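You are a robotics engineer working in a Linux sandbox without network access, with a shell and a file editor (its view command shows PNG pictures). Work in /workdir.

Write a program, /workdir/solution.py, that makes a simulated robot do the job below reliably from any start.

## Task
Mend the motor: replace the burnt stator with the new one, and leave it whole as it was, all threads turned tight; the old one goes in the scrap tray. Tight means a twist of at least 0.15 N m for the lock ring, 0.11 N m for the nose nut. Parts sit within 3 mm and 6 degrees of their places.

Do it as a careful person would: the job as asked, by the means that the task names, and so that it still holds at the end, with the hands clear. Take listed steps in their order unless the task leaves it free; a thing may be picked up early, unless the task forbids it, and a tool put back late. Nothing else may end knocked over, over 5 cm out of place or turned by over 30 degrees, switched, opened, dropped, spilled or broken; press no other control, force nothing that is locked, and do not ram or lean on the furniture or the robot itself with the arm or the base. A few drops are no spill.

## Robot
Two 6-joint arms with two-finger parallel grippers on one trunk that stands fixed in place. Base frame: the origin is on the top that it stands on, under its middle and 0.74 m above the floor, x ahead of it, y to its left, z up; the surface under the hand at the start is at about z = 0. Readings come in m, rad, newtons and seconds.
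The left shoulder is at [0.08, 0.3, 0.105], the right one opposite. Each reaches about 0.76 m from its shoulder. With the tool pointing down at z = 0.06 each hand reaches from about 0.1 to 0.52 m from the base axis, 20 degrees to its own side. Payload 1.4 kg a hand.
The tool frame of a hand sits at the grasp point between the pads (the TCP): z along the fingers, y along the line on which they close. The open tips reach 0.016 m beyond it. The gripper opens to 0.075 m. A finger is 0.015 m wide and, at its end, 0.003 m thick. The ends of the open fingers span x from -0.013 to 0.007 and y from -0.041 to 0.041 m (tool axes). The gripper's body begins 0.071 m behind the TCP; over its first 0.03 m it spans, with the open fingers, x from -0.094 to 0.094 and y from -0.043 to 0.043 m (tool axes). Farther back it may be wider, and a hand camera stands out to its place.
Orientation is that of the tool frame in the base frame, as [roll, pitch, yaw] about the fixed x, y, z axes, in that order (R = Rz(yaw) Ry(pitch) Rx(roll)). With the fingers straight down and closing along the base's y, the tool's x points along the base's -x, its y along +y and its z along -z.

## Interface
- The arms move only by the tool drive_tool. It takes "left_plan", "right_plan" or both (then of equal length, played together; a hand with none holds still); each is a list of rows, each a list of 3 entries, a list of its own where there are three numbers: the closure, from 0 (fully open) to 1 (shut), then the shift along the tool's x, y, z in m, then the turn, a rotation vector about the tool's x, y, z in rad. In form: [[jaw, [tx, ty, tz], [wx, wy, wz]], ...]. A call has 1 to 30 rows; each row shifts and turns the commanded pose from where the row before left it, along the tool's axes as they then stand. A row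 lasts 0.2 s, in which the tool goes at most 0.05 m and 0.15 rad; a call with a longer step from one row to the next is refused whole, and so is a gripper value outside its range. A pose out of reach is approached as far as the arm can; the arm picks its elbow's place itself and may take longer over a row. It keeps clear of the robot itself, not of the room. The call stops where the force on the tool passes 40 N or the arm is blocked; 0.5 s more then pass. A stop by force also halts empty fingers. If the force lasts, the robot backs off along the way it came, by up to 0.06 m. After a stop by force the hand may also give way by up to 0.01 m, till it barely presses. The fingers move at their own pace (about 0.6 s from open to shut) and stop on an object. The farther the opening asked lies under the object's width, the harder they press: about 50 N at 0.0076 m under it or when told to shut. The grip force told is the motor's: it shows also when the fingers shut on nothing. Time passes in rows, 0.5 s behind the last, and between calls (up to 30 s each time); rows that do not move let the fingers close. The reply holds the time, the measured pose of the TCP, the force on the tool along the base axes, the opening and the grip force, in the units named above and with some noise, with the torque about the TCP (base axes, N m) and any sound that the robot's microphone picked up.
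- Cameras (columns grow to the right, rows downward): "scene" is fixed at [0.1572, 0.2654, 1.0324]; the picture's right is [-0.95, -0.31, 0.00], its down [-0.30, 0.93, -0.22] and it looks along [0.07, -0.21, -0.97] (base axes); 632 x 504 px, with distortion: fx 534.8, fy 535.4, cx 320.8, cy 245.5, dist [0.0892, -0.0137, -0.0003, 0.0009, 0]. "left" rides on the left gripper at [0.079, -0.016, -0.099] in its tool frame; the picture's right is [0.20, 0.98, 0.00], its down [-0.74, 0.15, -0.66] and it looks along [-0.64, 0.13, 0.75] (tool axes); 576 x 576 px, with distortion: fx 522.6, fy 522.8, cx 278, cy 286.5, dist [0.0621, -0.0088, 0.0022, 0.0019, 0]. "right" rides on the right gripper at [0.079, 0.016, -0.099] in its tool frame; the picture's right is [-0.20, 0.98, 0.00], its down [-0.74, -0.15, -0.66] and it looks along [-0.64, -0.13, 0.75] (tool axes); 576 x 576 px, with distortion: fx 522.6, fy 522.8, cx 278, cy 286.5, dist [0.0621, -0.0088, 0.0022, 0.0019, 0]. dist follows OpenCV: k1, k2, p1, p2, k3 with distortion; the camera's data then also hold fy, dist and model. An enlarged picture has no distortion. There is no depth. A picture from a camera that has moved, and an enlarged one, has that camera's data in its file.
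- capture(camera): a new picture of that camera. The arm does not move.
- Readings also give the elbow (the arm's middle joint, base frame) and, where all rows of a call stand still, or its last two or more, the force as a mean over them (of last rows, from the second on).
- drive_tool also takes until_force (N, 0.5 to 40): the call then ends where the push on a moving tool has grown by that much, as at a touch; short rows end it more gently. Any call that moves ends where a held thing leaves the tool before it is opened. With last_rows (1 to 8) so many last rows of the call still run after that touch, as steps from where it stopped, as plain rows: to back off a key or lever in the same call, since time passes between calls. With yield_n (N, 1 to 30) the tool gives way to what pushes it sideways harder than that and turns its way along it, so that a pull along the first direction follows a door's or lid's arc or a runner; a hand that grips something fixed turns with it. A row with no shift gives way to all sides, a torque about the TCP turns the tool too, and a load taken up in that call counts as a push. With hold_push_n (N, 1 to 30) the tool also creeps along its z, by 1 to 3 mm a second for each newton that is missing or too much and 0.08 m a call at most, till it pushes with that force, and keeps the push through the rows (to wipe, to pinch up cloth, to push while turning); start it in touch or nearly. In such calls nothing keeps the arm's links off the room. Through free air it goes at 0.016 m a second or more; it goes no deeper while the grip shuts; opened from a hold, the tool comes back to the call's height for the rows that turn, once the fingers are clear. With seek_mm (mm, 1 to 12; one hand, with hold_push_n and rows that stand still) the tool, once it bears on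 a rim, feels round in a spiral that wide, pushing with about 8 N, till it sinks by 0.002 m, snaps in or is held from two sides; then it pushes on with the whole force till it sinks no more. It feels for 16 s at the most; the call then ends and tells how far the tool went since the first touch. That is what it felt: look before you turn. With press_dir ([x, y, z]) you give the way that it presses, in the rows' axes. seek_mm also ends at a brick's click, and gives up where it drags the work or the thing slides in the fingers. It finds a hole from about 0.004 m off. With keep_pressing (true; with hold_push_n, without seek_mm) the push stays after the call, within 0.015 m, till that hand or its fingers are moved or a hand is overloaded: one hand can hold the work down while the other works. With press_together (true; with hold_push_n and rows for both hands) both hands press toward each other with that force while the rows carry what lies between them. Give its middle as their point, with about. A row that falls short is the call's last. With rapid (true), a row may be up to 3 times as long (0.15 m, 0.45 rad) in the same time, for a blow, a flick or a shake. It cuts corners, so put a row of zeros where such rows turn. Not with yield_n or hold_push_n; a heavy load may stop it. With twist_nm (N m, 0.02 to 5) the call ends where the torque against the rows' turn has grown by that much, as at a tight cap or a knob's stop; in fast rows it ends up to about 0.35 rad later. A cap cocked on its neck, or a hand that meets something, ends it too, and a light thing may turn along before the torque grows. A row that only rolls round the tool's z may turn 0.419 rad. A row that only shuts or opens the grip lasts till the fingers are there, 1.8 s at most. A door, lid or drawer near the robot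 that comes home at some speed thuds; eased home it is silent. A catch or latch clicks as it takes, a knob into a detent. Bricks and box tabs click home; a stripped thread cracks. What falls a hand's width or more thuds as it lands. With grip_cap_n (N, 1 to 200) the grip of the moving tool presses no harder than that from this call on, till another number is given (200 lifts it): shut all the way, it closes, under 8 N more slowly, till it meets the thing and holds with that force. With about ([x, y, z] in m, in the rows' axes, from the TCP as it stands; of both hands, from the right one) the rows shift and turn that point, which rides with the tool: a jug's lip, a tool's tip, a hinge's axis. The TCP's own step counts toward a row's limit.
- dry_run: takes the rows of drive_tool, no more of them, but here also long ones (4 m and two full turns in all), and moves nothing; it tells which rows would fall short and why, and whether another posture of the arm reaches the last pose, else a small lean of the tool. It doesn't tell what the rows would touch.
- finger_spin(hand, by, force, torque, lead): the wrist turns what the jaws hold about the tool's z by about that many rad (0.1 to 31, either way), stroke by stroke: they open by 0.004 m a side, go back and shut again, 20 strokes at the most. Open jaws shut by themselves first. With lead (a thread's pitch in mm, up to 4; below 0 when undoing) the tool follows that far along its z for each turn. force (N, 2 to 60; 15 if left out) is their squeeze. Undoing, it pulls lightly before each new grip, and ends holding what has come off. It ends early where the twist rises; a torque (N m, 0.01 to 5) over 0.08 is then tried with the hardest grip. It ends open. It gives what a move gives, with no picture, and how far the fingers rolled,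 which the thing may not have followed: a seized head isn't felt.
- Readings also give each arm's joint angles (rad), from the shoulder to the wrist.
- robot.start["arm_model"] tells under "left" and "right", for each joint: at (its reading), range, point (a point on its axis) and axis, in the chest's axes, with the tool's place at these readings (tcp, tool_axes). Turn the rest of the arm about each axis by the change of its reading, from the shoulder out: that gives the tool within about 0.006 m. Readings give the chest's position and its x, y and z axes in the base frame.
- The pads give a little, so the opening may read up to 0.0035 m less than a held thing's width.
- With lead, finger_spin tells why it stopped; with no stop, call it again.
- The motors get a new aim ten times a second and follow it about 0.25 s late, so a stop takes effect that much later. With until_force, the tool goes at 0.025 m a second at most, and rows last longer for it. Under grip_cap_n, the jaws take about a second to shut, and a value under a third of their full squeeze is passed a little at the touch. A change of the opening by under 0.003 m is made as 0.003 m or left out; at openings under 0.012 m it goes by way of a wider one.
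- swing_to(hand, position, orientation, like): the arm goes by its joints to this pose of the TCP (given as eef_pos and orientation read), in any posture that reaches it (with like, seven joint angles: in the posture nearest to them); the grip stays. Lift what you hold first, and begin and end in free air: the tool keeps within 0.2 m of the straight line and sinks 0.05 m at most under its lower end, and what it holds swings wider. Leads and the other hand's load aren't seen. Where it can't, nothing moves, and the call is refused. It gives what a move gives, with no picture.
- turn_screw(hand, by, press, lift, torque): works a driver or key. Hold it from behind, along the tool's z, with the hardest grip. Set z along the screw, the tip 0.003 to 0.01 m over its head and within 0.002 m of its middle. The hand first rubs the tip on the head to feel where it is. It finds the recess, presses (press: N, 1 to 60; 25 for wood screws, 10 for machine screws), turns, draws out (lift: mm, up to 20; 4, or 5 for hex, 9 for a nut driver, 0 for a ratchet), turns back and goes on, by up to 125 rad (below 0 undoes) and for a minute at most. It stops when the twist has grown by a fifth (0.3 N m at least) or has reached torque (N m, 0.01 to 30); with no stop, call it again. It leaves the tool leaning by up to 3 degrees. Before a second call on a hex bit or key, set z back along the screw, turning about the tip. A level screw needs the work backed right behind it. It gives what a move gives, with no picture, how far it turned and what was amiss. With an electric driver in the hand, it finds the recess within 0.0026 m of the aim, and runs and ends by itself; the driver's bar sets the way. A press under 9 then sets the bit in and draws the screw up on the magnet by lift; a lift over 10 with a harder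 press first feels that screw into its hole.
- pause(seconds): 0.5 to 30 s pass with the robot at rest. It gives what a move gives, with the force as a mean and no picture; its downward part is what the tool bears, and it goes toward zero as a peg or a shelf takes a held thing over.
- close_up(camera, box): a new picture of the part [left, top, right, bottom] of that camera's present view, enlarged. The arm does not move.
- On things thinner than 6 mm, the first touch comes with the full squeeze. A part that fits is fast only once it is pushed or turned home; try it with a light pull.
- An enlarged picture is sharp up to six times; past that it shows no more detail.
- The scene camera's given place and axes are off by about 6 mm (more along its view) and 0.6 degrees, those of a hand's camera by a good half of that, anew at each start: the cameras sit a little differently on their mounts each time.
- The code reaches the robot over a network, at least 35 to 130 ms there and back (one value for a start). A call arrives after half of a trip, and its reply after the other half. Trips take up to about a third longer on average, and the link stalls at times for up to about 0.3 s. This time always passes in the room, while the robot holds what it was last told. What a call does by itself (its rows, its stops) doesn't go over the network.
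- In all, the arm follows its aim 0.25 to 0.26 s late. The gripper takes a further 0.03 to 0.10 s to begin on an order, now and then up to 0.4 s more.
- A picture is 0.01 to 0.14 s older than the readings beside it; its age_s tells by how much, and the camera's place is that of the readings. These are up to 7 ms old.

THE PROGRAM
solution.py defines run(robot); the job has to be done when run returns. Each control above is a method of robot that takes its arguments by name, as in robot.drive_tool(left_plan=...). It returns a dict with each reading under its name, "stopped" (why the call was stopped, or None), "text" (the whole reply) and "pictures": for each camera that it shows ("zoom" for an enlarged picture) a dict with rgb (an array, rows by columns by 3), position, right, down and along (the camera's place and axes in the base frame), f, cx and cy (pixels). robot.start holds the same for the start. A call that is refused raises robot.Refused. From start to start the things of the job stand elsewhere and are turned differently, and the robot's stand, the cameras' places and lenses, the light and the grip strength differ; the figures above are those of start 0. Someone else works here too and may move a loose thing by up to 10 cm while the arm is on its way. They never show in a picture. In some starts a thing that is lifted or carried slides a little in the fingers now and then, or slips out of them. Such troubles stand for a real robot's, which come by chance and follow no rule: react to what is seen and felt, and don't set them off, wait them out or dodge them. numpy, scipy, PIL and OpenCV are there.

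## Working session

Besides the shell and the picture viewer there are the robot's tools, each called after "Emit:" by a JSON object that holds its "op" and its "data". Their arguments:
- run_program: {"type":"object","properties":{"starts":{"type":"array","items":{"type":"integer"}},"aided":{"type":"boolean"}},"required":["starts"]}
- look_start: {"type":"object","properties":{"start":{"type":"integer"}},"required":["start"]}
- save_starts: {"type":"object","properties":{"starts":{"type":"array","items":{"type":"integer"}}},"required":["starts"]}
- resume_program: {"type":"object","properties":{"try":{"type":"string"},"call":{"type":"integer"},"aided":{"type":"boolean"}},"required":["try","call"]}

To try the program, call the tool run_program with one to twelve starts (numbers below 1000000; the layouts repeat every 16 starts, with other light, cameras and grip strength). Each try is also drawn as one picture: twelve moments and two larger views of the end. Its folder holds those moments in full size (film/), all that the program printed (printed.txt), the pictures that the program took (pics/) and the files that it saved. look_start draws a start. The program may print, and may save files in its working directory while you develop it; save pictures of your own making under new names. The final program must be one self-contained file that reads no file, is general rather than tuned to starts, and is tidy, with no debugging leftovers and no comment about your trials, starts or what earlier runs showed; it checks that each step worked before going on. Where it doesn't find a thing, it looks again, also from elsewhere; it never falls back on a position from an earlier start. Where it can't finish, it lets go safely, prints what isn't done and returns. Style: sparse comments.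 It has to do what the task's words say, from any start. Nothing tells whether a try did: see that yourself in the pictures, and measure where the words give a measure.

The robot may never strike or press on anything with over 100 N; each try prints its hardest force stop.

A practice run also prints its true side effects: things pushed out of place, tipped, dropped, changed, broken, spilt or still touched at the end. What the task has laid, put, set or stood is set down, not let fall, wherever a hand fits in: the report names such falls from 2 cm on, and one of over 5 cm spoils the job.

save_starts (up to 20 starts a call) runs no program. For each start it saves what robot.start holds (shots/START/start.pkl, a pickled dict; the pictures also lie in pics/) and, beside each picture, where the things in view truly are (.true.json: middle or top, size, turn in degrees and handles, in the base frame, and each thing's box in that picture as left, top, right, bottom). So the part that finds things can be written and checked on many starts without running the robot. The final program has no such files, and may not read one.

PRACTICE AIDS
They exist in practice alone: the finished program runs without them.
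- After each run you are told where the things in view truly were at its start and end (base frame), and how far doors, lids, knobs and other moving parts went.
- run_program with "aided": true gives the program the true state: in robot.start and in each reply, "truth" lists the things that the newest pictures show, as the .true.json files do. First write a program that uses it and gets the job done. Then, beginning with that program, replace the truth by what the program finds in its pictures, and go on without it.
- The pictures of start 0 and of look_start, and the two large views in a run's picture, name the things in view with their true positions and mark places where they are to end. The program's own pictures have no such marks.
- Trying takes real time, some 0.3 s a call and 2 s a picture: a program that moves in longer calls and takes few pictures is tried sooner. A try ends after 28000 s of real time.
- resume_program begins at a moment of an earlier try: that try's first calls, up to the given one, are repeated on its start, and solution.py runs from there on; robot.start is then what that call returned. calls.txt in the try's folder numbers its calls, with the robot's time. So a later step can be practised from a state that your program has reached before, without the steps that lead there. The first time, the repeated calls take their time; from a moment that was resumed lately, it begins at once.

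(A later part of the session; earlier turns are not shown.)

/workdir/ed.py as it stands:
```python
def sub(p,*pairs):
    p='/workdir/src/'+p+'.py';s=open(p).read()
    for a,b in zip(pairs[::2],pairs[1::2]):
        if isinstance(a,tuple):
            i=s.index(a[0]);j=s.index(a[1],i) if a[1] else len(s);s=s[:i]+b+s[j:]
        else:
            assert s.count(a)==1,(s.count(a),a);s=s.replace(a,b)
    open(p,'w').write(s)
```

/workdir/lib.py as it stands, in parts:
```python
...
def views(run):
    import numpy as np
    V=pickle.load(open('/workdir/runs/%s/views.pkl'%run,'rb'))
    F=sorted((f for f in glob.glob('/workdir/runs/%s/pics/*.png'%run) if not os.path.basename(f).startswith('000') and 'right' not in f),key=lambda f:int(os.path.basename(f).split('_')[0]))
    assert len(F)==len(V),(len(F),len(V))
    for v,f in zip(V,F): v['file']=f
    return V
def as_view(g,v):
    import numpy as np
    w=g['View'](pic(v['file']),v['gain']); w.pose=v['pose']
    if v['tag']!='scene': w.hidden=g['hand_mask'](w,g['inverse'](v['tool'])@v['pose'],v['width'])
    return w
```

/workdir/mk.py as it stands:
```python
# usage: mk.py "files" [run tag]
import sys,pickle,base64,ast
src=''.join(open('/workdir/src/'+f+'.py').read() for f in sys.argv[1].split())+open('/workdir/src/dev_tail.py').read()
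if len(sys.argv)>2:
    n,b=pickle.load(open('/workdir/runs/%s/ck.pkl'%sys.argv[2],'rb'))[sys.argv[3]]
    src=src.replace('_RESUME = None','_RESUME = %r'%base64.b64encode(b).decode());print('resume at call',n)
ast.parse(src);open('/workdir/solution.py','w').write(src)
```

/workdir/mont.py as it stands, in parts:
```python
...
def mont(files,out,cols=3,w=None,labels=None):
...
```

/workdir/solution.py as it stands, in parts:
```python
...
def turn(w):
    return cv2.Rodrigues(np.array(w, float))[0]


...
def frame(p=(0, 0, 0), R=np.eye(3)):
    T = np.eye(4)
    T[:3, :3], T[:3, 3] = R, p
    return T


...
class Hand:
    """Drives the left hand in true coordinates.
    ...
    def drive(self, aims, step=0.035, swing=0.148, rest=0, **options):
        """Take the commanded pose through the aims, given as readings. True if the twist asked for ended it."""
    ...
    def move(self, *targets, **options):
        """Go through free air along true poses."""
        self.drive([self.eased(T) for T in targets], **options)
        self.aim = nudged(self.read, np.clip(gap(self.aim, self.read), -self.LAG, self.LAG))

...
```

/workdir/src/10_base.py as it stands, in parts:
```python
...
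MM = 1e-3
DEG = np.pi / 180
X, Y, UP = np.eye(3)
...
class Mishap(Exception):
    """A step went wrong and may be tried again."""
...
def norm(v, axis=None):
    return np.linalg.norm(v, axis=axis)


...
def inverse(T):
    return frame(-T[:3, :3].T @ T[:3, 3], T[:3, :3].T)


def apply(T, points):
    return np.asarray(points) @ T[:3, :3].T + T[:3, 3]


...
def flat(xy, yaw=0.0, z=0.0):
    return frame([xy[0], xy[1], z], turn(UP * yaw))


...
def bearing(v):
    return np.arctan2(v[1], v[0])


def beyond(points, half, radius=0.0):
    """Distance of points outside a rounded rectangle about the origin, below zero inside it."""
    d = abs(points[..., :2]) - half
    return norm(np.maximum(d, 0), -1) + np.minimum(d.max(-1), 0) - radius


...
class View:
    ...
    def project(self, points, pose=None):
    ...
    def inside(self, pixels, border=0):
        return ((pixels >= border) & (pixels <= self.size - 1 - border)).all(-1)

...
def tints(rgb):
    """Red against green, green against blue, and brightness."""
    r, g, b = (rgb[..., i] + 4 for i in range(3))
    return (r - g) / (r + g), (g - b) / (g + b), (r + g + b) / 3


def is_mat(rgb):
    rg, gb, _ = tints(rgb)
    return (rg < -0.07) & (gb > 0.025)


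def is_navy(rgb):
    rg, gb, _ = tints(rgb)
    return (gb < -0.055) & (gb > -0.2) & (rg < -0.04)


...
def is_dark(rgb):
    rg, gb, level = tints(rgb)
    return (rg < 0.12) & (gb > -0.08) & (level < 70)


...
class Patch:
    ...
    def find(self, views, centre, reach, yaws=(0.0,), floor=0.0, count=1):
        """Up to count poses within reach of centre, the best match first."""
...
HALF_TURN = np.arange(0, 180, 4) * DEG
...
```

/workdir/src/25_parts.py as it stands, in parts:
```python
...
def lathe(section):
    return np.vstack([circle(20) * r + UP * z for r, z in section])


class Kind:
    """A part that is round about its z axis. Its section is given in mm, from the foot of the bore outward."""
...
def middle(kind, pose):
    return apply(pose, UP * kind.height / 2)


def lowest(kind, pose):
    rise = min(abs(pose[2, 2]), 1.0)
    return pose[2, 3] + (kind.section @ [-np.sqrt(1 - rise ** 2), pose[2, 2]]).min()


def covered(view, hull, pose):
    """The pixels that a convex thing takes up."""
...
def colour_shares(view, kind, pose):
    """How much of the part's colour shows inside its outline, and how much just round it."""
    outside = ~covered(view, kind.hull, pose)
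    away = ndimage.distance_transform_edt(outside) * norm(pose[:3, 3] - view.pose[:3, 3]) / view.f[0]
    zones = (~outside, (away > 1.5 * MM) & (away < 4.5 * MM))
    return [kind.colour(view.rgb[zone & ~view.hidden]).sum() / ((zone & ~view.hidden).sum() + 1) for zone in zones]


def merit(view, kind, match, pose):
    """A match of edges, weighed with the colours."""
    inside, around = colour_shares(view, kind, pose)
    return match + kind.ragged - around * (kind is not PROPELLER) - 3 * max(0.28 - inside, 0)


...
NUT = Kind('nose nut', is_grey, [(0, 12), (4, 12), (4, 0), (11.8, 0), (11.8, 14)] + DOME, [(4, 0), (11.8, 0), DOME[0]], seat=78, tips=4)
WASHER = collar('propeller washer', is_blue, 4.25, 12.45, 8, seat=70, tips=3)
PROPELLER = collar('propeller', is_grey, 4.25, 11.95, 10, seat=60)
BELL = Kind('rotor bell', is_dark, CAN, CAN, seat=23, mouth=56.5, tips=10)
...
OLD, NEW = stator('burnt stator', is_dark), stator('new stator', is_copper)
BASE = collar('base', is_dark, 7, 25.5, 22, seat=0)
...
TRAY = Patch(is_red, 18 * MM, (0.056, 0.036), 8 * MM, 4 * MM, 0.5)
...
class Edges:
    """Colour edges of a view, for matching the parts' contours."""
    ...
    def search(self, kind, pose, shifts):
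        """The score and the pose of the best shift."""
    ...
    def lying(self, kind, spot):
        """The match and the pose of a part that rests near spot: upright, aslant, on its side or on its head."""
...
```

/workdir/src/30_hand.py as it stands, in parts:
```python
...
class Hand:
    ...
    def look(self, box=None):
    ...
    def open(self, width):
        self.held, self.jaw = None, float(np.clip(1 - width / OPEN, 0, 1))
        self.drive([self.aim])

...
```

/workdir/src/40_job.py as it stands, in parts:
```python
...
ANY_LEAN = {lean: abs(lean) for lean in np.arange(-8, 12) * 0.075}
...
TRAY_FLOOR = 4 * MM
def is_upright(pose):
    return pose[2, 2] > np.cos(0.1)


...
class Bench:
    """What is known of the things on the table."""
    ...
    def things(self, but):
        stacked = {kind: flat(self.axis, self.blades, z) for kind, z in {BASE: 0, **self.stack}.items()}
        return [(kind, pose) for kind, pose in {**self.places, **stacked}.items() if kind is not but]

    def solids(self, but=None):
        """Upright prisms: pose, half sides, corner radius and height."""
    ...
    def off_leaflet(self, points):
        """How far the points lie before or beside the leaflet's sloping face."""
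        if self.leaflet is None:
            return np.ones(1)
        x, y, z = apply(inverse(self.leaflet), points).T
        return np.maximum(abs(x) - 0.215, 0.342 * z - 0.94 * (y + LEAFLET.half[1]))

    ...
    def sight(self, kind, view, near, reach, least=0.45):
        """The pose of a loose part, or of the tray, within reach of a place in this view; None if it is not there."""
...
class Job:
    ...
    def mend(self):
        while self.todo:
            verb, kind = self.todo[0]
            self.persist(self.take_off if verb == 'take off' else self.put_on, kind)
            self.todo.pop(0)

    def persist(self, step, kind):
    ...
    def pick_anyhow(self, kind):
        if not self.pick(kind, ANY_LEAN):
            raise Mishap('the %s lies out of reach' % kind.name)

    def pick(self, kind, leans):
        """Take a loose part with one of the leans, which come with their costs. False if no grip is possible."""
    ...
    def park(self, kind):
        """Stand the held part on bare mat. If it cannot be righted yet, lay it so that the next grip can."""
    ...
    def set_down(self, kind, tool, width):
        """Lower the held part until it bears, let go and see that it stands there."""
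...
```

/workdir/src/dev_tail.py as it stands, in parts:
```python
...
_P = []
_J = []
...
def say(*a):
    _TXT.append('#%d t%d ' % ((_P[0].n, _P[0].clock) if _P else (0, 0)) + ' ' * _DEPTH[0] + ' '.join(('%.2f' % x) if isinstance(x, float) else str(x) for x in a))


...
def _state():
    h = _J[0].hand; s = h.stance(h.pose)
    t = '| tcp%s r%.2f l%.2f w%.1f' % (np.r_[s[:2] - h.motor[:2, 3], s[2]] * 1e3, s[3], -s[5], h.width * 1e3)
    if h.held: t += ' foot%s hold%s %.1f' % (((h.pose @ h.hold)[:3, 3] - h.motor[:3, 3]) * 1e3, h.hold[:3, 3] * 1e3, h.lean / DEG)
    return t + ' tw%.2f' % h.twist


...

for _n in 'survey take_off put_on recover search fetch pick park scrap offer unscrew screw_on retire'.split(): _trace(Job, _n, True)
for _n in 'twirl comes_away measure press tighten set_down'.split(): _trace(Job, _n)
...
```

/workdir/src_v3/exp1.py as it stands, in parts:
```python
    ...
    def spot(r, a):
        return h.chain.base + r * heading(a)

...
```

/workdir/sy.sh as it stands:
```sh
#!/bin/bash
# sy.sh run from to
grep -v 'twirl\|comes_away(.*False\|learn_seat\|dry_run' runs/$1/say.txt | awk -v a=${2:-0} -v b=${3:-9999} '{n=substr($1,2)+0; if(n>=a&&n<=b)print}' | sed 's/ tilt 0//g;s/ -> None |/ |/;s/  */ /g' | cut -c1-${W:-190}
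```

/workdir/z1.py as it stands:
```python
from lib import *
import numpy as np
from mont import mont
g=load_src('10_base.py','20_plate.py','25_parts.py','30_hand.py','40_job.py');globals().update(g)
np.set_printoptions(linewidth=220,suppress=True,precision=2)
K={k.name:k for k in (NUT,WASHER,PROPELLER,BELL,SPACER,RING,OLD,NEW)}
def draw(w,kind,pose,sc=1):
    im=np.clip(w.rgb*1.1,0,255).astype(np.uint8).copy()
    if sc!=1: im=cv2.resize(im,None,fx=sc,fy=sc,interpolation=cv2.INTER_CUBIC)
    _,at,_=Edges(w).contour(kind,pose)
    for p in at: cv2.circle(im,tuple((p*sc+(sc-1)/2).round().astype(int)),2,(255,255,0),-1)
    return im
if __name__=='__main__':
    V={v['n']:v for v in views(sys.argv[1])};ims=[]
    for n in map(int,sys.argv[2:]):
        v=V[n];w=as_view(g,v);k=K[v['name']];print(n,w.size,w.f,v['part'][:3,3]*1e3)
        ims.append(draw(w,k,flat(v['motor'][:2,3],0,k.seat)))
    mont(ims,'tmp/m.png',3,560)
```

View /workdir/tmp/m.png

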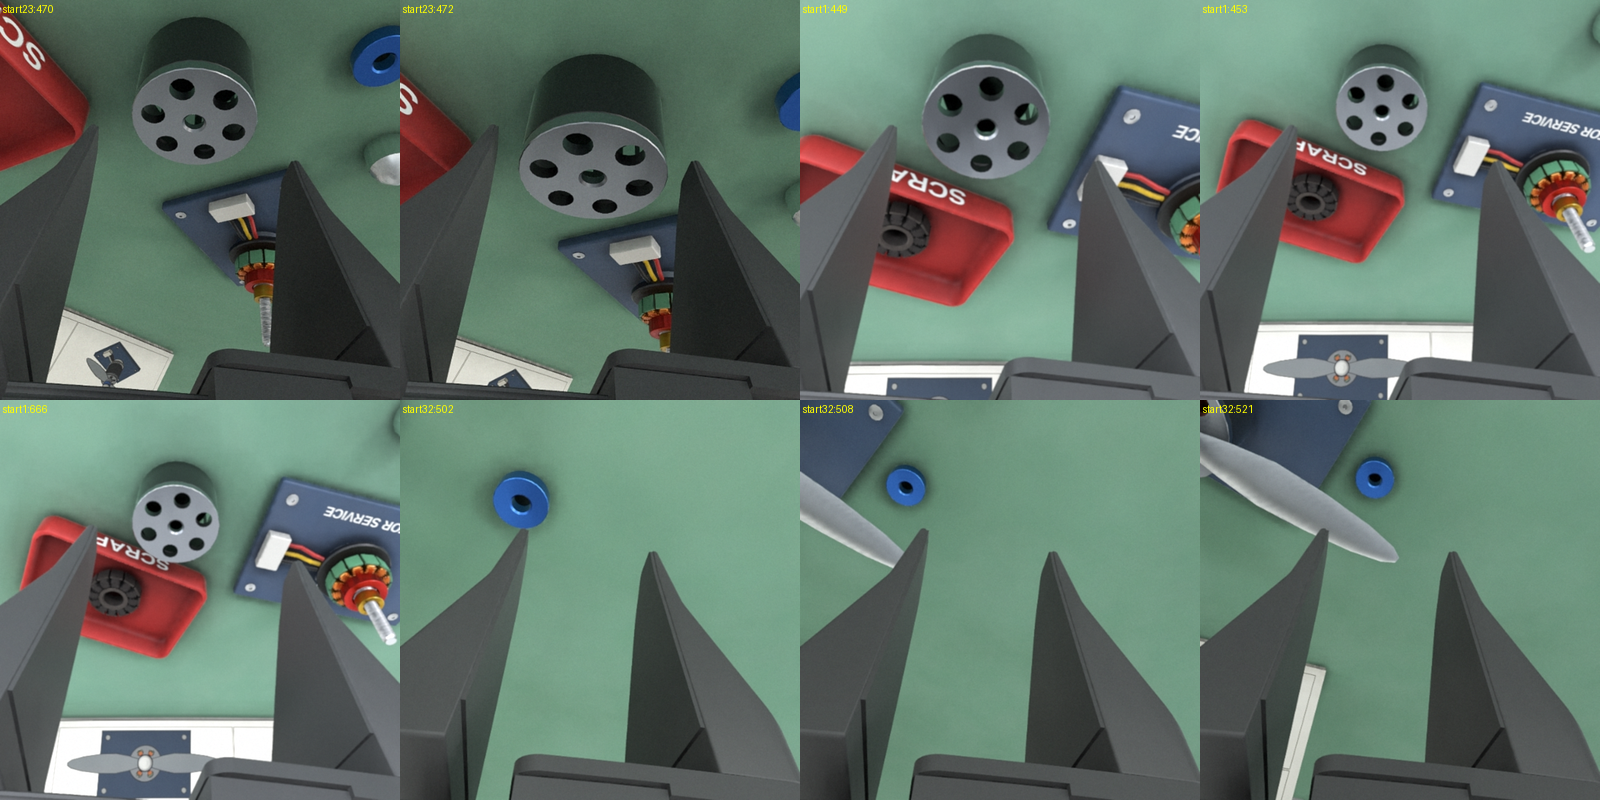

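```bash
cd /workdir && cat f1.py; echo ------; cat f2.py; echo -----; cat b1.py; ls runs | tr '\n' ' '
```

```text
# true/false statistics of the loose-part detector
from z1 import *
class H: pass
out=[]
NAME=lambda k:'long propeller' if k is PROPELLER else k.name
for r in sys.argv[2:]:
    V=views(r)
    for v in V:
        if v['tag'] not in ('pick','watch','set_down','sweep') or v['n']<40: continue
        T=v['truth'];h=H();h.motor=v['motor'];h.held=None;b=Bench(h);b.stack={}
        for k in K.values():
            t=T.get(NAME(k))
            if not t: continue
            P=flat(t['centre'][:2],t['yaw']*DEG,t['foot_top_z'][0])
            if norm(P[:2,3]-b.axis)<0.015: b.stack[k]=k.seat
            elif P[2,3]<0.01: b.places[k]=P
        t=T['scrap tray'];b.tray=flat(t['centre'][:2],t['yaw']*DEG)
        for k in K.values():
            target=k.name==v['name']
            if not target and (v['n']+len(k.name))%3: continue
            w=as_view(g,v)
            if v['hold'] is not None: w.hidden|=covered(w,K[v['name']].section,v['tool']@v['hold'])
            for o,p in b.things(k): w.hidden|=covered(w,o.section,p)
            if k in b.stack: w.hidden|=covered(w,k.section,flat(b.axis,0,k.seat))
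            E=Edges(w);near=w.on_level(np.array([290.,200]),0)[:2]
            for spot in k.patch.find([w],near,0.12,HALF_TURN if k is PROPELLER else (0.,),count=3):
                m,p=max((E.lying(k,rest) for rest in b.rests(k,spot,w.pose[:3,3])),key=first,default=(0,None))
                if p is None: continue
                ok=k in b.places and norm(middle(k,p)[:2]-b.places[k][:2,3])<0.016
                out.append(dict(r=r,n=v['n'],tag=v['tag'],k=k.name,target=target,ok=ok,m=m,c=merit(w,k,m,p),p=p,d=norm(p[:3,3]-w.pose[:3,3])))
pickle.dump(out,open(sys.argv[1],'wb'))
------
import pickle,numpy as np
np.set_printoptions(precision=2,suppress=True,linewidth=200)
O=pickle.load(open('tmp/f1a.pkl','rb'))+pickle.load(open('tmp/f1b.pkl','rb'))
for k in sorted({o['k'] for o in O}):
    t=[o for o in O if o['k']==k and o['ok'] and o['target']];f=[o for o in O if o['k']==k and not o['ok']]
    print(k,'true',np.sort([o['c'] for o in t])[:5],'tilted',sum(o['p'][2,2]<.99 for o in t),'false',[(o['r'][9:],o['n'],'%.2f'%o['c']) for o in sorted(f,key=lambda o:-o['c'])[:4]])
-----
from z1 import *
class H: pass
ims=[]
for r in sys.argv[1:]:
  out=[]
  for v in views(r):
    if v['tag']!='park': continue
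    k=K[v['name']];h=H();h.held=k;h.pose=v['tool'];h.hold=v['hold'];h.motor=v['motor'];b=Bench(h);b.stack={};w=as_view(g,v)
    ok=b.still_bare(w,k,backed(h.pose,-0.05)@h.hold);out.append('%s:%d'%(k.name[-3:],ok))
    if not ok or (k is PROPELLER and len(ims)<1):
        im=np.clip(w.rgb,0,255).astype(np.uint8);im[w.hidden]//=2;ims.append(im)
  print(r,*out)
mont(ims[:6],'tmp/m.png',3,400)
002_start0 003_start14 004_start0 005_start0 005_start4 005_start7 007_start14 008_start24 008_start8 009_start0 010_start0 011_start0 012_start0 013_start0 014_start0 014_start1 014_start13 014_start16 014_start2 014_start3 015_start14 016_start14 017_start14 018_start4 018_start8 019_start19 019_start23 019_start26 019_start30 020_start19 020_start8 021_start0 021_start1 021_start22 021_start23 021_start30 021_start8 022_start0 022_start1 022_start13 022_start16 022_start22 022_start23 023_start1 023_start16 023_start23 023_start32 023_start33 023_start34 023_start37 023_start41 024_start1 024_start16 024_start23 024_start32 024_start33 024_start34 024_start37 024_start41 
```

```bash
cd /workdir && cat > c5.py <<'E'
from z1 import *
def is_steel(rgb):
    rg, gb, level = tints(rgb)
    return is_dark(rgb) | (abs(rg) < 0.07) & (gb > -0.09) & (gb < 0.04) & (level<200)
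for r in sys.argv[1:]:
    V=[v for v in views(r) if v['tag'] in ('pick','set_down','watch') and v['name']=='rotor bell' and v['truth']['rotor bell']['foot_top_z'][0]<0.003][:3]
    for v in V:
        w=as_view(g,v);t=v['truth']['rotor bell'];E=Edges(w)
        m,p=E.lying(BELL,flat(t['centre'][:2]))
        top=covered(w,lathe([(0.026,0.036)]),p)&~w.hidden;side=covered(w,BELL.hull,p)&~covered(w,lathe([(0.028,0.036)]),p)&~w.hidden
        q=lambda z:' '.join('%s'%np.percentile(t,[25,75]).round(2) for t in tints(w.rgb[z]))
        both=top|side
        print(r[4:],v['n'],'m%.2f'%m,'top',q(top),'side',q(side),'dark %.2f steel %.2f'%(is_dark(w.rgb[both]).mean(),is_steel(w.rgb[both]).mean()), 'around',np.round(colour_shares(w,BELL,p)[1],2))
E
python3 c5.py 024_start1 024_start23 024_start32 024_start33 024_start34 024_start41 024_start37
```

```text
start1 193 m0.72 top [-0.03 -0.02] [-0.02 -0.01] [ 75.88 111.98] side [-0.13 -0.12] [0.06 0.07] [53.01 68.87] dark 0.36 steel 0.92 around 0.12
start1 449 m0.73 top [-0.03 -0.02] [-0.02 -0.01] [68.41 95.29] side [-0.14 -0.12] [0.06 0.07] [58.11 71.84] dark 0.35 steel 0.93 around 0.1
start1 453 m0.73 top [-0.03 -0.02] [-0.01 -0.01] [ 87.33 127.64] side [-0.13 -0.12] [0.06 0.07] [54.61 66.78] dark 0.34 steel 0.95 around 0.07
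start23 228 m0.85 top [-0.03 -0.02] [-0.03 -0.01] [ 87.26 142.39] side [-0.14 -0.11] [0.04 0.06] [42.3  57.93] dark 0.45 steel 0.92 around 0.0
start23 470 m0.83 top [-0.03 -0.01] [-0.03 -0.02] [ 87.45 140.47] side [-0.14 -0.11] [0.04 0.06] [42.26 58.54] dark 0.45 steel 0.93 around 0.0
start23 472 m0.87 top [-0.03 -0.01] [-0.02 -0.01] [ 93.52 144.17] side [-0.13 -0.1 ] [0.03 0.06] [41.33 58.19] dark 0.49 steel 0.91 around 0.02
start32 197 m0.83 top [-0.03 -0.01] [-0.02 -0.  ] [61.39 82.72] side [-0.14 -0.12] [0.06 0.08] [54.74 64.65] dark 0.55 steel 0.96 around 0.0
start32 445 m0.83 top [-0.03 -0.01] [-0.02 -0.  ] [60.73 83.31] side [-0.13 -0.12] [0.06 0.08] [52.88 64.16] dark 0.58 steel 0.96 around 0.0
start32 447 m0.80 top [-0.03 -0.01] [-0.02 -0.01] [55.73 71.94] side [-0.13 -0.12] [0.06 0.07] [48.52 63.47] dark 0.75 steel 0.94 around 0.0
start33 193 m0.91 top [-0.03 -0.02] [-0.03 -0.01] [ 72.74 107.82] side [-0.13 -0.11] [0.05 0.07] [55.5  71.29] dark 0.36 steel 0.92 around 0.13
start33 197 m0.92 top [-0.03 -0.02] [-0.03 -0.01] [ 73.59 125.29] side [-0.14 -0.11] [0.05 0.07] [56.06 68.64] dark 0.35 steel 0.94 around 0.1Traceback (most recent call last):
  File "/workdir/c5.py", line 13, in <module>
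    print(r[4:],v['n'],'m%.2f'%m,'top',q(top),'side',q(side),'dark %.2f steel %.2f'%(is_dark(w.rgb[both]).mean(),is_steel(w.rgb[both]).mean()), 'around',np.round(colour_shares(w,BELL,p)[1],2))
                                       ~^^^^^
  File "/workdir/c5.py", line 11, in <lambda>
    q=lambda z:' '.join('%s'%np.percentile(t,[25,75]).round(2) for t in tints(w.rgb[z]))
               ~~~~~~~~^^^^^^^^^^^^^^^^^^^^^^^^^^^^^^^^^^^^^^^^^^^^^^^^^^^^^^^^^^^^^^^^^
  File "/workdir/c5.py", line 11, in <genexpr>
    q=lambda z:' '.join('%s'%np.percentile(t,[25,75]).round(2) for t in tints(w.rgb[z]))
                             ~~~~~~~~~~~~~^^^^^^^^^^^
    return _quantile_unchecked(
        a, q, axis, out, overwrite_input, method, keepdims, weights)
    return _ureduce(a,
                    func=_quantile_ureduce_func,
    ...<5 lines>...
                    overwrite_input=overwrite_input,
                    method=method)
    r = func(a, **kwargs)
    result = _quantile(arr,
                       quantiles=q,
    ...<2 lines>...
                       out=out,
                       weights=wgt)
    slices_having_nans = np.isnan(arr[-1, ...])
                                  ~~~^^^^^^^^^
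IndexError: index -1 is out of bounds for axis 0 with size 0
```

```bash
cd /workdir && for r in 16 33 34 37 41; do echo == $r; grep  '\*\*\|!!' runs/024_start$r/say.txt | grep -v 'dry_run\|torque' | cut -c1-190 | head -8; tail -1 runs/024_start$r/say.txt; done; ./sy.sh 024_start1 285 310
```

```text
== 16
#639 t878 real 1293 cpu 44 calls 639
== 33
#193 t266   ** Mishap in set_down(bell T[278.1  92.3  26.6] tilt 4 yaw 136 0.074): the rotor bell did not stay where it was put | tcp[-122.   -75.1   80.6] r-0.00 l0.07 w74.3 tw-0.01
#517 t660    ** Mishap in pick(bell .): the rotor bell is not where it was | tcp[-117.2  -79.5   77.8] r0.01 l0.00 w74.0 tw0.01
#715 t938 real 1428 cpu 58 calls 715
== 34
#630 t898 real 1314 cpu 46 calls 630
== 37
#634 t910 real 1336 cpu 47 calls 634
== 41
#294 t428    ** Mishap in pick(stator .): the new stator is not where it was | tcp[126.3   2.3  34.9] r-0.23 l-0.00 w61.4 tw0.02
#641 t916 real 1326 cpu 47 calls 641
#288 t399 sight(stator . [326. -0.5] 0.02) -> T[324.7 0.2 6.9] yaw -0 {[0.327, 0.0] z0.004 yaw -163.0 n288}
#288 t399 set_down(stator T[326.7 -2.5 26.1] tilt 17 yaw 131 0.0532) | tcp[ -78.9 -159.6 62. ] r-0.01 l0.29 w52.9 tw0.02 
#288 t399 put_on(stator)
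#288 t399 fetch(stator)
#288 t399 pick(stator .)
#292 t403 sight(stator . [184.6 125.8] 0.02) -> T[195.4 149. 1.4] yaw 0 {[0.205, 0.167] z0.0 yaw 135.0 n292}
#294 t404 sight(stator . [195.4 149. ] 0.02) -> None {[0.225, 0.215] z0.0 yaw 136.0 n294}
#294 t404 ** Mishap in pick(stator .): the new stator is not where it was | tcp[-201.2 -20.4 33. ] r0.08 l0.01 w61.0 tw0.04
#294 t404 recover(stator)
#295 t405 search(stator [195.4 149. ])
#298 t407 sight(stator . [195.4 149. ] 0.12 0.68) -> T[224.8 216.5 2.5] yaw -0 {[0.225, 0.215] z0.0 yaw 136.0 n298}
#299 t407 sharpen(stator T[224.8 216.5 2.5] yaw -0 .) -> (0.6211 T[225.8 216.1 1.3] yaw -0) 
#299 t407 put_on(stator)
#299 t407 fetch(stator)
#299 t407 pick(stator .)
#302 t410 sight(stator . [224.8 216.5] 0.02) -> T[224.4 217.3 0.5] yaw 0 {[0.225, 0.215] z0.0 yaw 136.0 n302}
#304 t411 sight(stator . [224.4 217.3] 0.02) -> T[224.7 217.2 -1.2] yaw -0 {[0.225, 0.215] z0.0 yaw 136.0 n304}
#305 t411 sharpen(stator T[224.7 217.2 -1.2] yaw -0 .) -> (0.5947 T[224. 217.5 0.1] yaw -0) 
#310 t416 shut(stator T[224. 217.5 0.1] yaw -0 35) | tcp[-171.3 48.7 17.1] r-0.01 l-0.00 w40.5 foot[-171.8 48.9 0.1] hold[ 0.6 0. 17. ] 0.3 tw0.02 
```

```bash
cd /workdir && python3 - <<'E'
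from ed import sub
sub('10_base','''def paper_or_mat''','''def is_steel(rgb):
    rg, gb, level = tints(rgb)
    return is_dark(rgb) | (abs(rg) < 0.07) & (gb > -0.09) & (gb < 0.04) & (level < 200)


def paper_or_mat''')
sub('25_parts',"Kind('rotor bell', is_dark,","Kind('rotor bell', is_steel,",
"PROPELLER.bulk = ","BLADES = (0.113, 0), 14 * MM\nPROPELLER.bulk = ")
sub('40_job',
"outline = ((0.113, 0), 14 * MM) if kind is PROPELLER else (0, kind.radius)","outline = BLADES if kind is PROPELLER else (0, kind.radius)",
('    def things(self, but):','    def solids('),'''    def things(self, but):
        stacked = {kind: flat(self.axis, self.blades, z) for kind, z in {BASE: 0, **self.stack}.items()}
        return [(kind, pose) for kind, pose in {**self.places, **stacked}.items() if kind not in but]

''',
"    def solids(self, but=None):","    def solids(self, but):",
"    def clearance(self, points, but=None, floor=-1.0):",'''    def under_blades(self, kind, point, spare=5 * MM):
        """Whether a part that goes on after the propeller would lie under it here."""
        local = apply(inverse(flat(self.axis, self.blades)), point)
        return kind in (WASHER, NUT) and beyond(local, *BLADES) < kind.radius + spare

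    def clearance(self, points, but=None, floor=-1.0):''',
"in self.solids(but) if top","in self.solids([but]) if top",
"seen, solids = spot[:3, 3] + UP * kind.patch.level, self.solids(kind)","seen, solids = spot[:3, 3] + UP * kind.patch.level, self.solids([kind, PROPELLER])",
"in self.things(but) + (","in self.things([but]) + (",
('        edges, found = Edges(view), [(least, None)]','        pose = max(found'),'''        edges, found = Edges(view), [(least, None)]
        spots = kind.patch.find([view], near, reach, HALF_TURN if kind is PROPELLER else (0.0,), count=3)
        rests = [rest for spot in spots for rest in self.rests(kind, spot, view.pose[:3, 3])]
        if kind in self.places:
            known = self.places[kind]
            rests.append(flat(middle(kind, known), bearing(known[:2, 0]), lowest(kind, known)))
        for rest in rests:
            match, pose = edges.lying(kind, rest)
            found.append((merit(view, kind, match, pose), pose))
''',
'''            if room[tuple(index.T)].min() > kind.radius + 30 * MM and self.clearance(points, kind) > kind.radius + 35 * MM:
                yield xy, yaw''','''            if room[tuple(index.T)].min() > kind.radius + 30 * MM and self.clearance(points, kind) > kind.radius + 35 * MM:
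                if not self.under_blades(kind, points[0], 35 * MM):
                    yield xy, yaw''',
('    def mend(self):','    def persist('),'''    def mend(self, leave=0):
        while len(self.todo) > leave:
            verb, kind = self.todo[0]
            self.persist(self.take_off if verb == 'take off' else self.put_on, kind)
            self.todo.pop(0)

    def uncover(self, kind):
        """Take the propeller off again to move a part that lies under its blades."""
        above, leave = [part for part in (WASHER, PROPELLER) if part in self.bench.stack], len(self.todo)
        self.todo[:0] = [('take off', part) for part in above + [kind]] + [('put on', part) for part in above[::-1]]
        self.mend(leave)

''',
'''            if is_upright(self.bench.places[kind]) and self.pick(kind, leans):
                return
            self.pick_anyhow(kind)
            self.park(kind)
''','''            pose = self.bench.places[kind]
            if is_upright(pose) and self.pick(kind, leans):
                return
            if self.pick(kind, ANY_LEAN):
                self.park(kind)
            elif self.bench.under_blades(kind, middle(kind, pose), 40 * MM):
                self.uncover(kind)
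            else:
                raise Mishap('the %s lies out of reach' % kind.name)
''',
('    def pick_anyhow','    def pick(self'),'',
'''        on_side = abs(pose[2, 2]) < 0.6
''','''        on_side = abs(pose[2, 2]) < 0.6
        if PROPELLER in bench.stack and bench.under_blades(kind, middle(kind, pose)):
            return False
''',
('        elif not hand.held:\n            pose = bench.places[kind]','        if kind is OLD:\n            self.scrap'),'''        elif not hand.held:
            if self.lies_well(kind):
                return
            if not self.pick(kind, ANY_LEAN):
                if kind is OLD and bench.in_tray(middle(kind, bench.places[kind])) < 15 * MM:
                    raise Mishap('the %s lies out of reach' % kind.name)
                return
''',
'''    def take_off(self, kind):''','''    def lies_well(self, kind):
        """Whether a part that has come off may stay where it is."""
        bench, pose = self.bench, self.bench.places[kind]
        in_tray = bench.in_tray(middle(kind, pose)) > 15 * MM
        if kind is OLD:
            return in_tray and not self.hand.dropped
        on_mat = not in_tray and lowest(kind, pose) < 4 * MM and abs(pose[2, 2]) > 0.99
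        return on_mat and not bench.under_blades(kind, middle(kind, pose), 30 * MM)

    def take_off(self, kind):''',
'''        """How far the points lie inside the tray's rim."""
''','''        """How far the points lie inside the tray's rim."""
        if self.tray is None:
            return -1.0
''',
"            in_tray = self.tray is not None and self.in_tray(point) > 0\n            if max(under + [TRAY_FLOOR * in_tray]) == floor:","            if max(under + [TRAY_FLOOR * (self.in_tray(point) > 0)]) == floor:",
'''        if self.tray is not None:
            gaps.append(np.maximum(abs(self.in_tray(points) - 3 * MM) - 4 * MM, z - 25 * MM))
        return min(np.min(gaps, initial=1.0), self.off_leaflet(points).min())''','''        gaps.append(np.maximum(abs(self.in_tray(points) - 3 * MM) - 4 * MM, z - 25 * MM))
        return min(np.min(gaps), self.off_leaflet(points).min())''',
'''        self.set_down(kind, tool, width)
        if bench.in_tray(middle(kind, bench.places[kind])) < 15 * MM:
''','''        self.set_down(kind, tool, width)
        hand.dropped = False
        if bench.sight(TRAY, hand.look(), xy, 0.01) is None:
            self.search(TRAY, xy)
            self.search(kind, xy)
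        if not self.lies_well(kind):
''',
)
E
cat > ts.py <<'E'
# sight regression: every view in which the target stands on the table
from z1 import *
class H: pass
NAME=lambda k:'long propeller' if k is PROPELLER else k.name
rng=np.random.default_rng(0);out=[]
for r in sys.argv[2:]:
    seen={}
    for v in views(r):
        if v['tag'] not in ('pick','watch','set_down') or v['n']<40 or v['hold'] is not None or v['name'] is None: continue
        T=v['truth'];h=H();h.motor=v['motor'];h.held=None;b=Bench(h);b.stack={};k=K[v['name']]
        seen[k]=seen.get(k,0)+1
        if seen[k]>6: continue
        for o in K.values():
            t=T.get(NAME(o))
            if not t: continue
            P=flat(t['centre'][:2],t['yaw']*DEG,t['foot_top_z'][0])
            if norm(P[:2,3]-b.axis)<0.015: b.stack[o]=o.seat; b.blades=t['yaw']*DEG if o is PROPELLER else b.blades
            elif P[2,3]<0.01: b.places[o]=P
        if k not in b.places or T[NAME(k)]['n']!=v['n']: continue
        t=T['scrap tray'];b.tray=flat(t['centre'][:2],t['yaw']*DEG)
        P=b.places.pop(k);w=as_view(g,v);at=w.project(middle(k,P))
        if not w.inside(at,30) or w.hidden[int(at[1]),int(at[0])]: continue
        p=b.sight(k,w,P[:2,3]+rng.normal(0,.03,2),0.12,0.2)
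        ok=p is not None and norm(middle(k,p)[:2]-P[:2,3])<0.016
        m=merit(w,k,*Edges(w).lying(k,flat(middle(k,p),bearing(p[:2,0]),lowest(k,p)))) if ok else 0
        out.append(dict(r=r,n=v['n'],tag=v['tag'],k=k.name,ok=ok,m=m,tilt=p[2,2] if ok else 1))
pickle.dump(out,open(sys.argv[1],'wb'))
E
cat > ts2.py <<'E'
import pickle,numpy as np
O=pickle.load(open('tmp/tsa.pkl','rb'))+pickle.load(open('tmp/tsb.pkl','rb'))
for k in sorted({o['k'] for o in O}):
    t=sorted([o for o in O if o['k']==k],key=lambda o:o['m'])
    print(k,len(t),'median %.2f'%np.median([o['m'] for o in t]),'tilted',[(o['r'],o['n']) for o in t if abs(o['tilt'])<.99][:3],'worst',' '.join('%s:%d/%s=%.2f'%(o['r'].replace('_start','s'),o['n'],o['tag'][:2],o['m']) for o in t[:6]))
E
export OMP_NUM_THREADS=1; time (python3 ts.py tmp/tsa.pkl 024_start1 024_start16 024_start23 024_start32 022_start22 021_start30 & python3 ts.py tmp/tsb.pkl 024_start33 024_start34 024_start37 024_start41 022_start13 020_start19; wait); python3 ts2.py
```

```text
brass spacer 36 median 0.88 tilted [] worst 024s1:212/se=0.76 024s1:423/pi=0.79 020s19:202/se=0.80 024s1:421/pi=0.82 024s37:211/se=0.83 024s32:420/pi=0.83
burnt stator 12 median 0.90 tilted [] worst 022s13:268/se=0.84 022s22:317/se=0.85 024s34:292/se=0.88 020s19:282/se=0.88 024s1:288/se=0.89 024s41:288/se=0.90
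lock ring 36 median 0.88 tilted [] worst 020s19:262/se=0.78 020s19:316/pi=0.81 024s41:269/se=0.84 022s13:305/pi=0.84 020s19:318/pi=0.84 024s23:304/se=0.85
new stator 35 median 0.88 tilted [] worst 024s1:292/pi=0.00 024s41:292/pi=0.00 020s19:292/pi=0.80 024s1:302/pi=0.80 024s1:298/wa=0.80 024s37:293/pi=0.82
nose nut 30 median 0.90 tilted [] worst 024s37:137/se=0.77 022s13:124/se=0.80 024s32:138/se=0.80 024s37:525/pi=0.80 024s34:522/pi=0.83 024s34:520/pi=0.84
propeller 32 median 0.81 tilted [] worst 020s19:446/pi=0.73 024s41:477/pi=0.74 024s32:479/pi=0.74 024s34:472/pi=0.75 024s37:473/pi=0.75 024s1:173/se=0.76
propeller washer 34 median 0.91 tilted [] worst 024s32:521/wa=0.78 024s37:155/se=0.83 024s1:155/se=0.84 020s19:466/pi=0.85 024s37:498/pi=0.87 020s19:468/pi=0.87
rotor bell 39 median 0.82 tilted [] worst 024s1:449/pi=0.62 024s1:193/se=0.63 024s1:453/wa=0.65 020s19:422/pi=0.73 024s37:192/se=0.74 024s41:193/se=0.74
real	1m33.179s
user	2m51.944s
sys	0m5.260s
```

```bash
cd /workdir && python3 - <<'E'
from ed import sub
sub('25_parts',"NUT.turns, NUT.twist","BELL.ragged = 0.1\nNUT.turns, NUT.twist")
E
sed -i 's/K\[v\[.name.\]\].section/K[v["name"]].bulk/; s/b.things(k): w.hidden|=covered(w,o.section,p)/b.things([k]): w.hidden|=covered(w,o.bulk,p)/; s/covered(w,k.section/covered(w,k.bulk/; s/if not target and (v\[.n.\]+len(k.name))%3: continue/if k is not BELL or v["n"]%2: continue/' f1.py && export OMP_NUM_THREADS=1 && time (python3 f1.py tmp/f1a.pkl 024_start1 & python3 f1.py tmp/f1b.pkl 024_start32; wait); python3 f2.py
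```

```text
rotor bell true [0.02 0.6  0.61 0.62 0.64] tilted 1 false [('32', 418, '0.76'), ('32', 420, '0.73'), ('32', 216, '0.69'), ('1', 648, '0.52')]
real	1m12.954s
user	1m48.611s
sys	0m0.327s
```

```bash
cd /workdir && cat > f4.py <<'E'
from z1 import *
O=pickle.load(open('tmp/f1a.pkl','rb'))+pickle.load(open('tmp/f1b.pkl','rb'))
f=sorted([o for o in O if not o['ok']],key=lambda o:-o['c'])[:4]+sorted([o for o in O if o['ok'] and o['target']],key=lambda o:o['c'])[:4]
ims=[]
for o in f:
    v={v['n']:v for v in views(o['r'])}[o['n']];ims.append(draw(as_view(g,v),K[o['k']],o['p']));print(o['r'],o['n'],o['m'],o['c'],o['p'][:3,3],v['truth']['rotor bell']['centre'])
mont(ims,'tmp/m.png',4,400)
E
python3 f4.py
```

```text
024_start32 418 0.66070336 0.7607033848762512 [0.25 0.06 0.03] [0.314, 0.362, 0.018]
024_start32 420 0.6517611 0.7308875396761325 [0.25 0.07 0.03] [0.314, 0.362, 0.018]
024_start32 216 0.5925047 0.6865023030381815 [0.25 0.06 0.03] [0.314, 0.362, 0.018]
024_start1 648 0.5309348 0.5182557903736593 [0.38 0.17 0.03] [0.279, 0.095, 0.018]
024_start1 1018 0.53525114 0.020532549717725668 [0.28 0.09 0.03] [0.288, 0.083, 0.018]
024_start1 892 0.8113845 0.6027151040517553 [0.29 0.08 0.  ] [0.288, 0.083, 0.018]
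024_start1 670 0.72912633 0.6066702176813494 [0.29 0.08 0.  ] [0.288, 0.083, 0.018]
024_start1 858 0.7321472 0.6208885436115349 [0.28 0.08 0.  ] [0.288, 0.083, 0.018]
```

View /workdir/tmp/m.png

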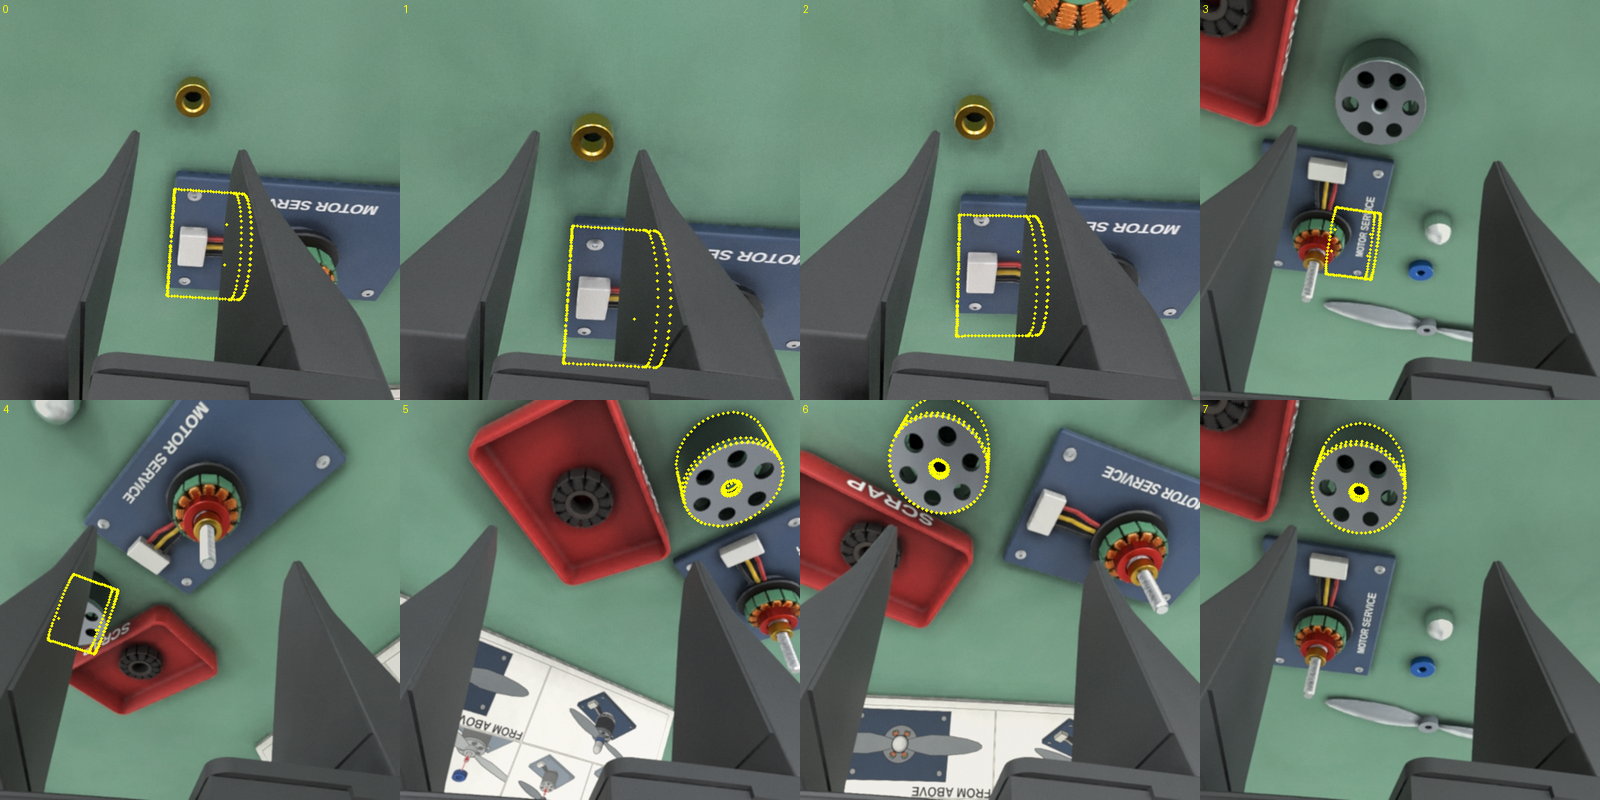

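```bash
cd /workdir && python3 - <<'E'
from ed import sub
sub('10_base',"    return is_dark(rgb) | (abs(rg) < 0.07) & (gb > -0.09) & (gb < 0.04) & (level < 200)","    return (is_dark(rgb) | (abs(rg) < 0.07) & (gb > -0.09) & (gb < 0.04) & (level < 200)) & ~is_navy(rgb)")
sub('25_parts',"BELL.ragged = 0.1\n","BELL.ragged, BELL.fill = 0.05, 0.75\n",
"    two_way = False\n","    two_way, fill = False, 0.28\n",
'''    zones = (~outside, (away > 1.5 * MM) & (away < 4.5 * MM))
    return [kind.colour(view.rgb[zone & ~view.hidden]).sum() / ((zone & ~view.hidden).sum() + 1) for zone in zones]
''','''    inside, around = (view.rgb[zone & ~view.hidden] for zone in (~outside, (away > 1.5 * MM) & (away < 4.5 * MM)))
    return kind.colour(inside).sum() / (len(inside) + 1), (kind.colour(around) & ~is_mat(around)).sum() / (len(around) + 1)
''',"3 * max(0.28 - inside, 0)","3 * max(kind.fill - inside, 0)")
sub('40_job',"            if max(under + [TRAY_FLOOR * (self.in_tray(point) > 0)]) == floor:","            if max(under + [TRAY_FLOOR * (self.in_tray(point) > 0)]) == floor and self.off_leaflet(point) > 0:")
E
export OMP_NUM_THREADS=1 && time (python3 f1.py tmp/f1a.pkl 024_start1 024_start23 & python3 f1.py tmp/f1b.pkl 024_start32 024_start33 024_start41; wait); python3 f2.py
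```

```text
rotor bell true [0.49 0.51 0.56 0.56 0.68] tilted 1 false [('23', 304, '0.47'), ('1', 212, '0.41'), ('32', 578, '0.27'), ('32', 664, '0.19')]
real	1m44.388s
user	2m35.928s
sys	0m0.367s
```

```bash
cd /workdir && cat >> src/dev_tail.py <<'E'


_DROP = 0.0
_travel = Hand.travel
_dropped = set()


def _travel2(h, goal):
    job = _J[0]
    if not hasattr(h, 'rng'): h.rng = np.random.default_rng(int(abs(h.mount[0, 3] * 1e7 + _P[0].start['pictures']['left']['rgb'].sum() // 1000)) + 1)
    route = h.route(goal)
    if h.held and job.todo and len(route) > 5 and (job.todo[0][0], h.held.name) not in _dropped:
        _dropped.add((job.todo[0][0], h.held.name))
        if h.rng.random() < _DROP:
            h.move(*route[:h.rng.integers(1, len(route) + 1)])
            tilt = h.rng.choice([0, 0, 0.5, -0.5]) if h.pose[2, 3] > 0.125 and h.held is not PROPELLER else 0
            if tilt: h.move(h.pose @ frame(R=turn(Y * tilt)))
            say('@@ DROP', h.held.name, 'tilt', tilt, _state())
            h.jaw = 0.0
            h.drive([h.aim])
    return _travel(h, goal)


Hand.travel = _travel2
E
cat >> mk.py <<'E'
import os
if os.environ.get('DROP'):
    src=src.replace('_DROP = 0.0','_DROP = '+os.environ['DROP']);open('/workdir/solution.py','w').write(src)
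E
sed -i "s/^for _n in 'survey take_off/for _n in 'uncover survey take_off/" src/dev_tail.py
DROP=0.6 python3 mk.py "10_base 20_plate 25_parts 30_hand 40_job" && grep -n '^_DROP' solution.py
```

```text
1894:_DROP = 0.6
```

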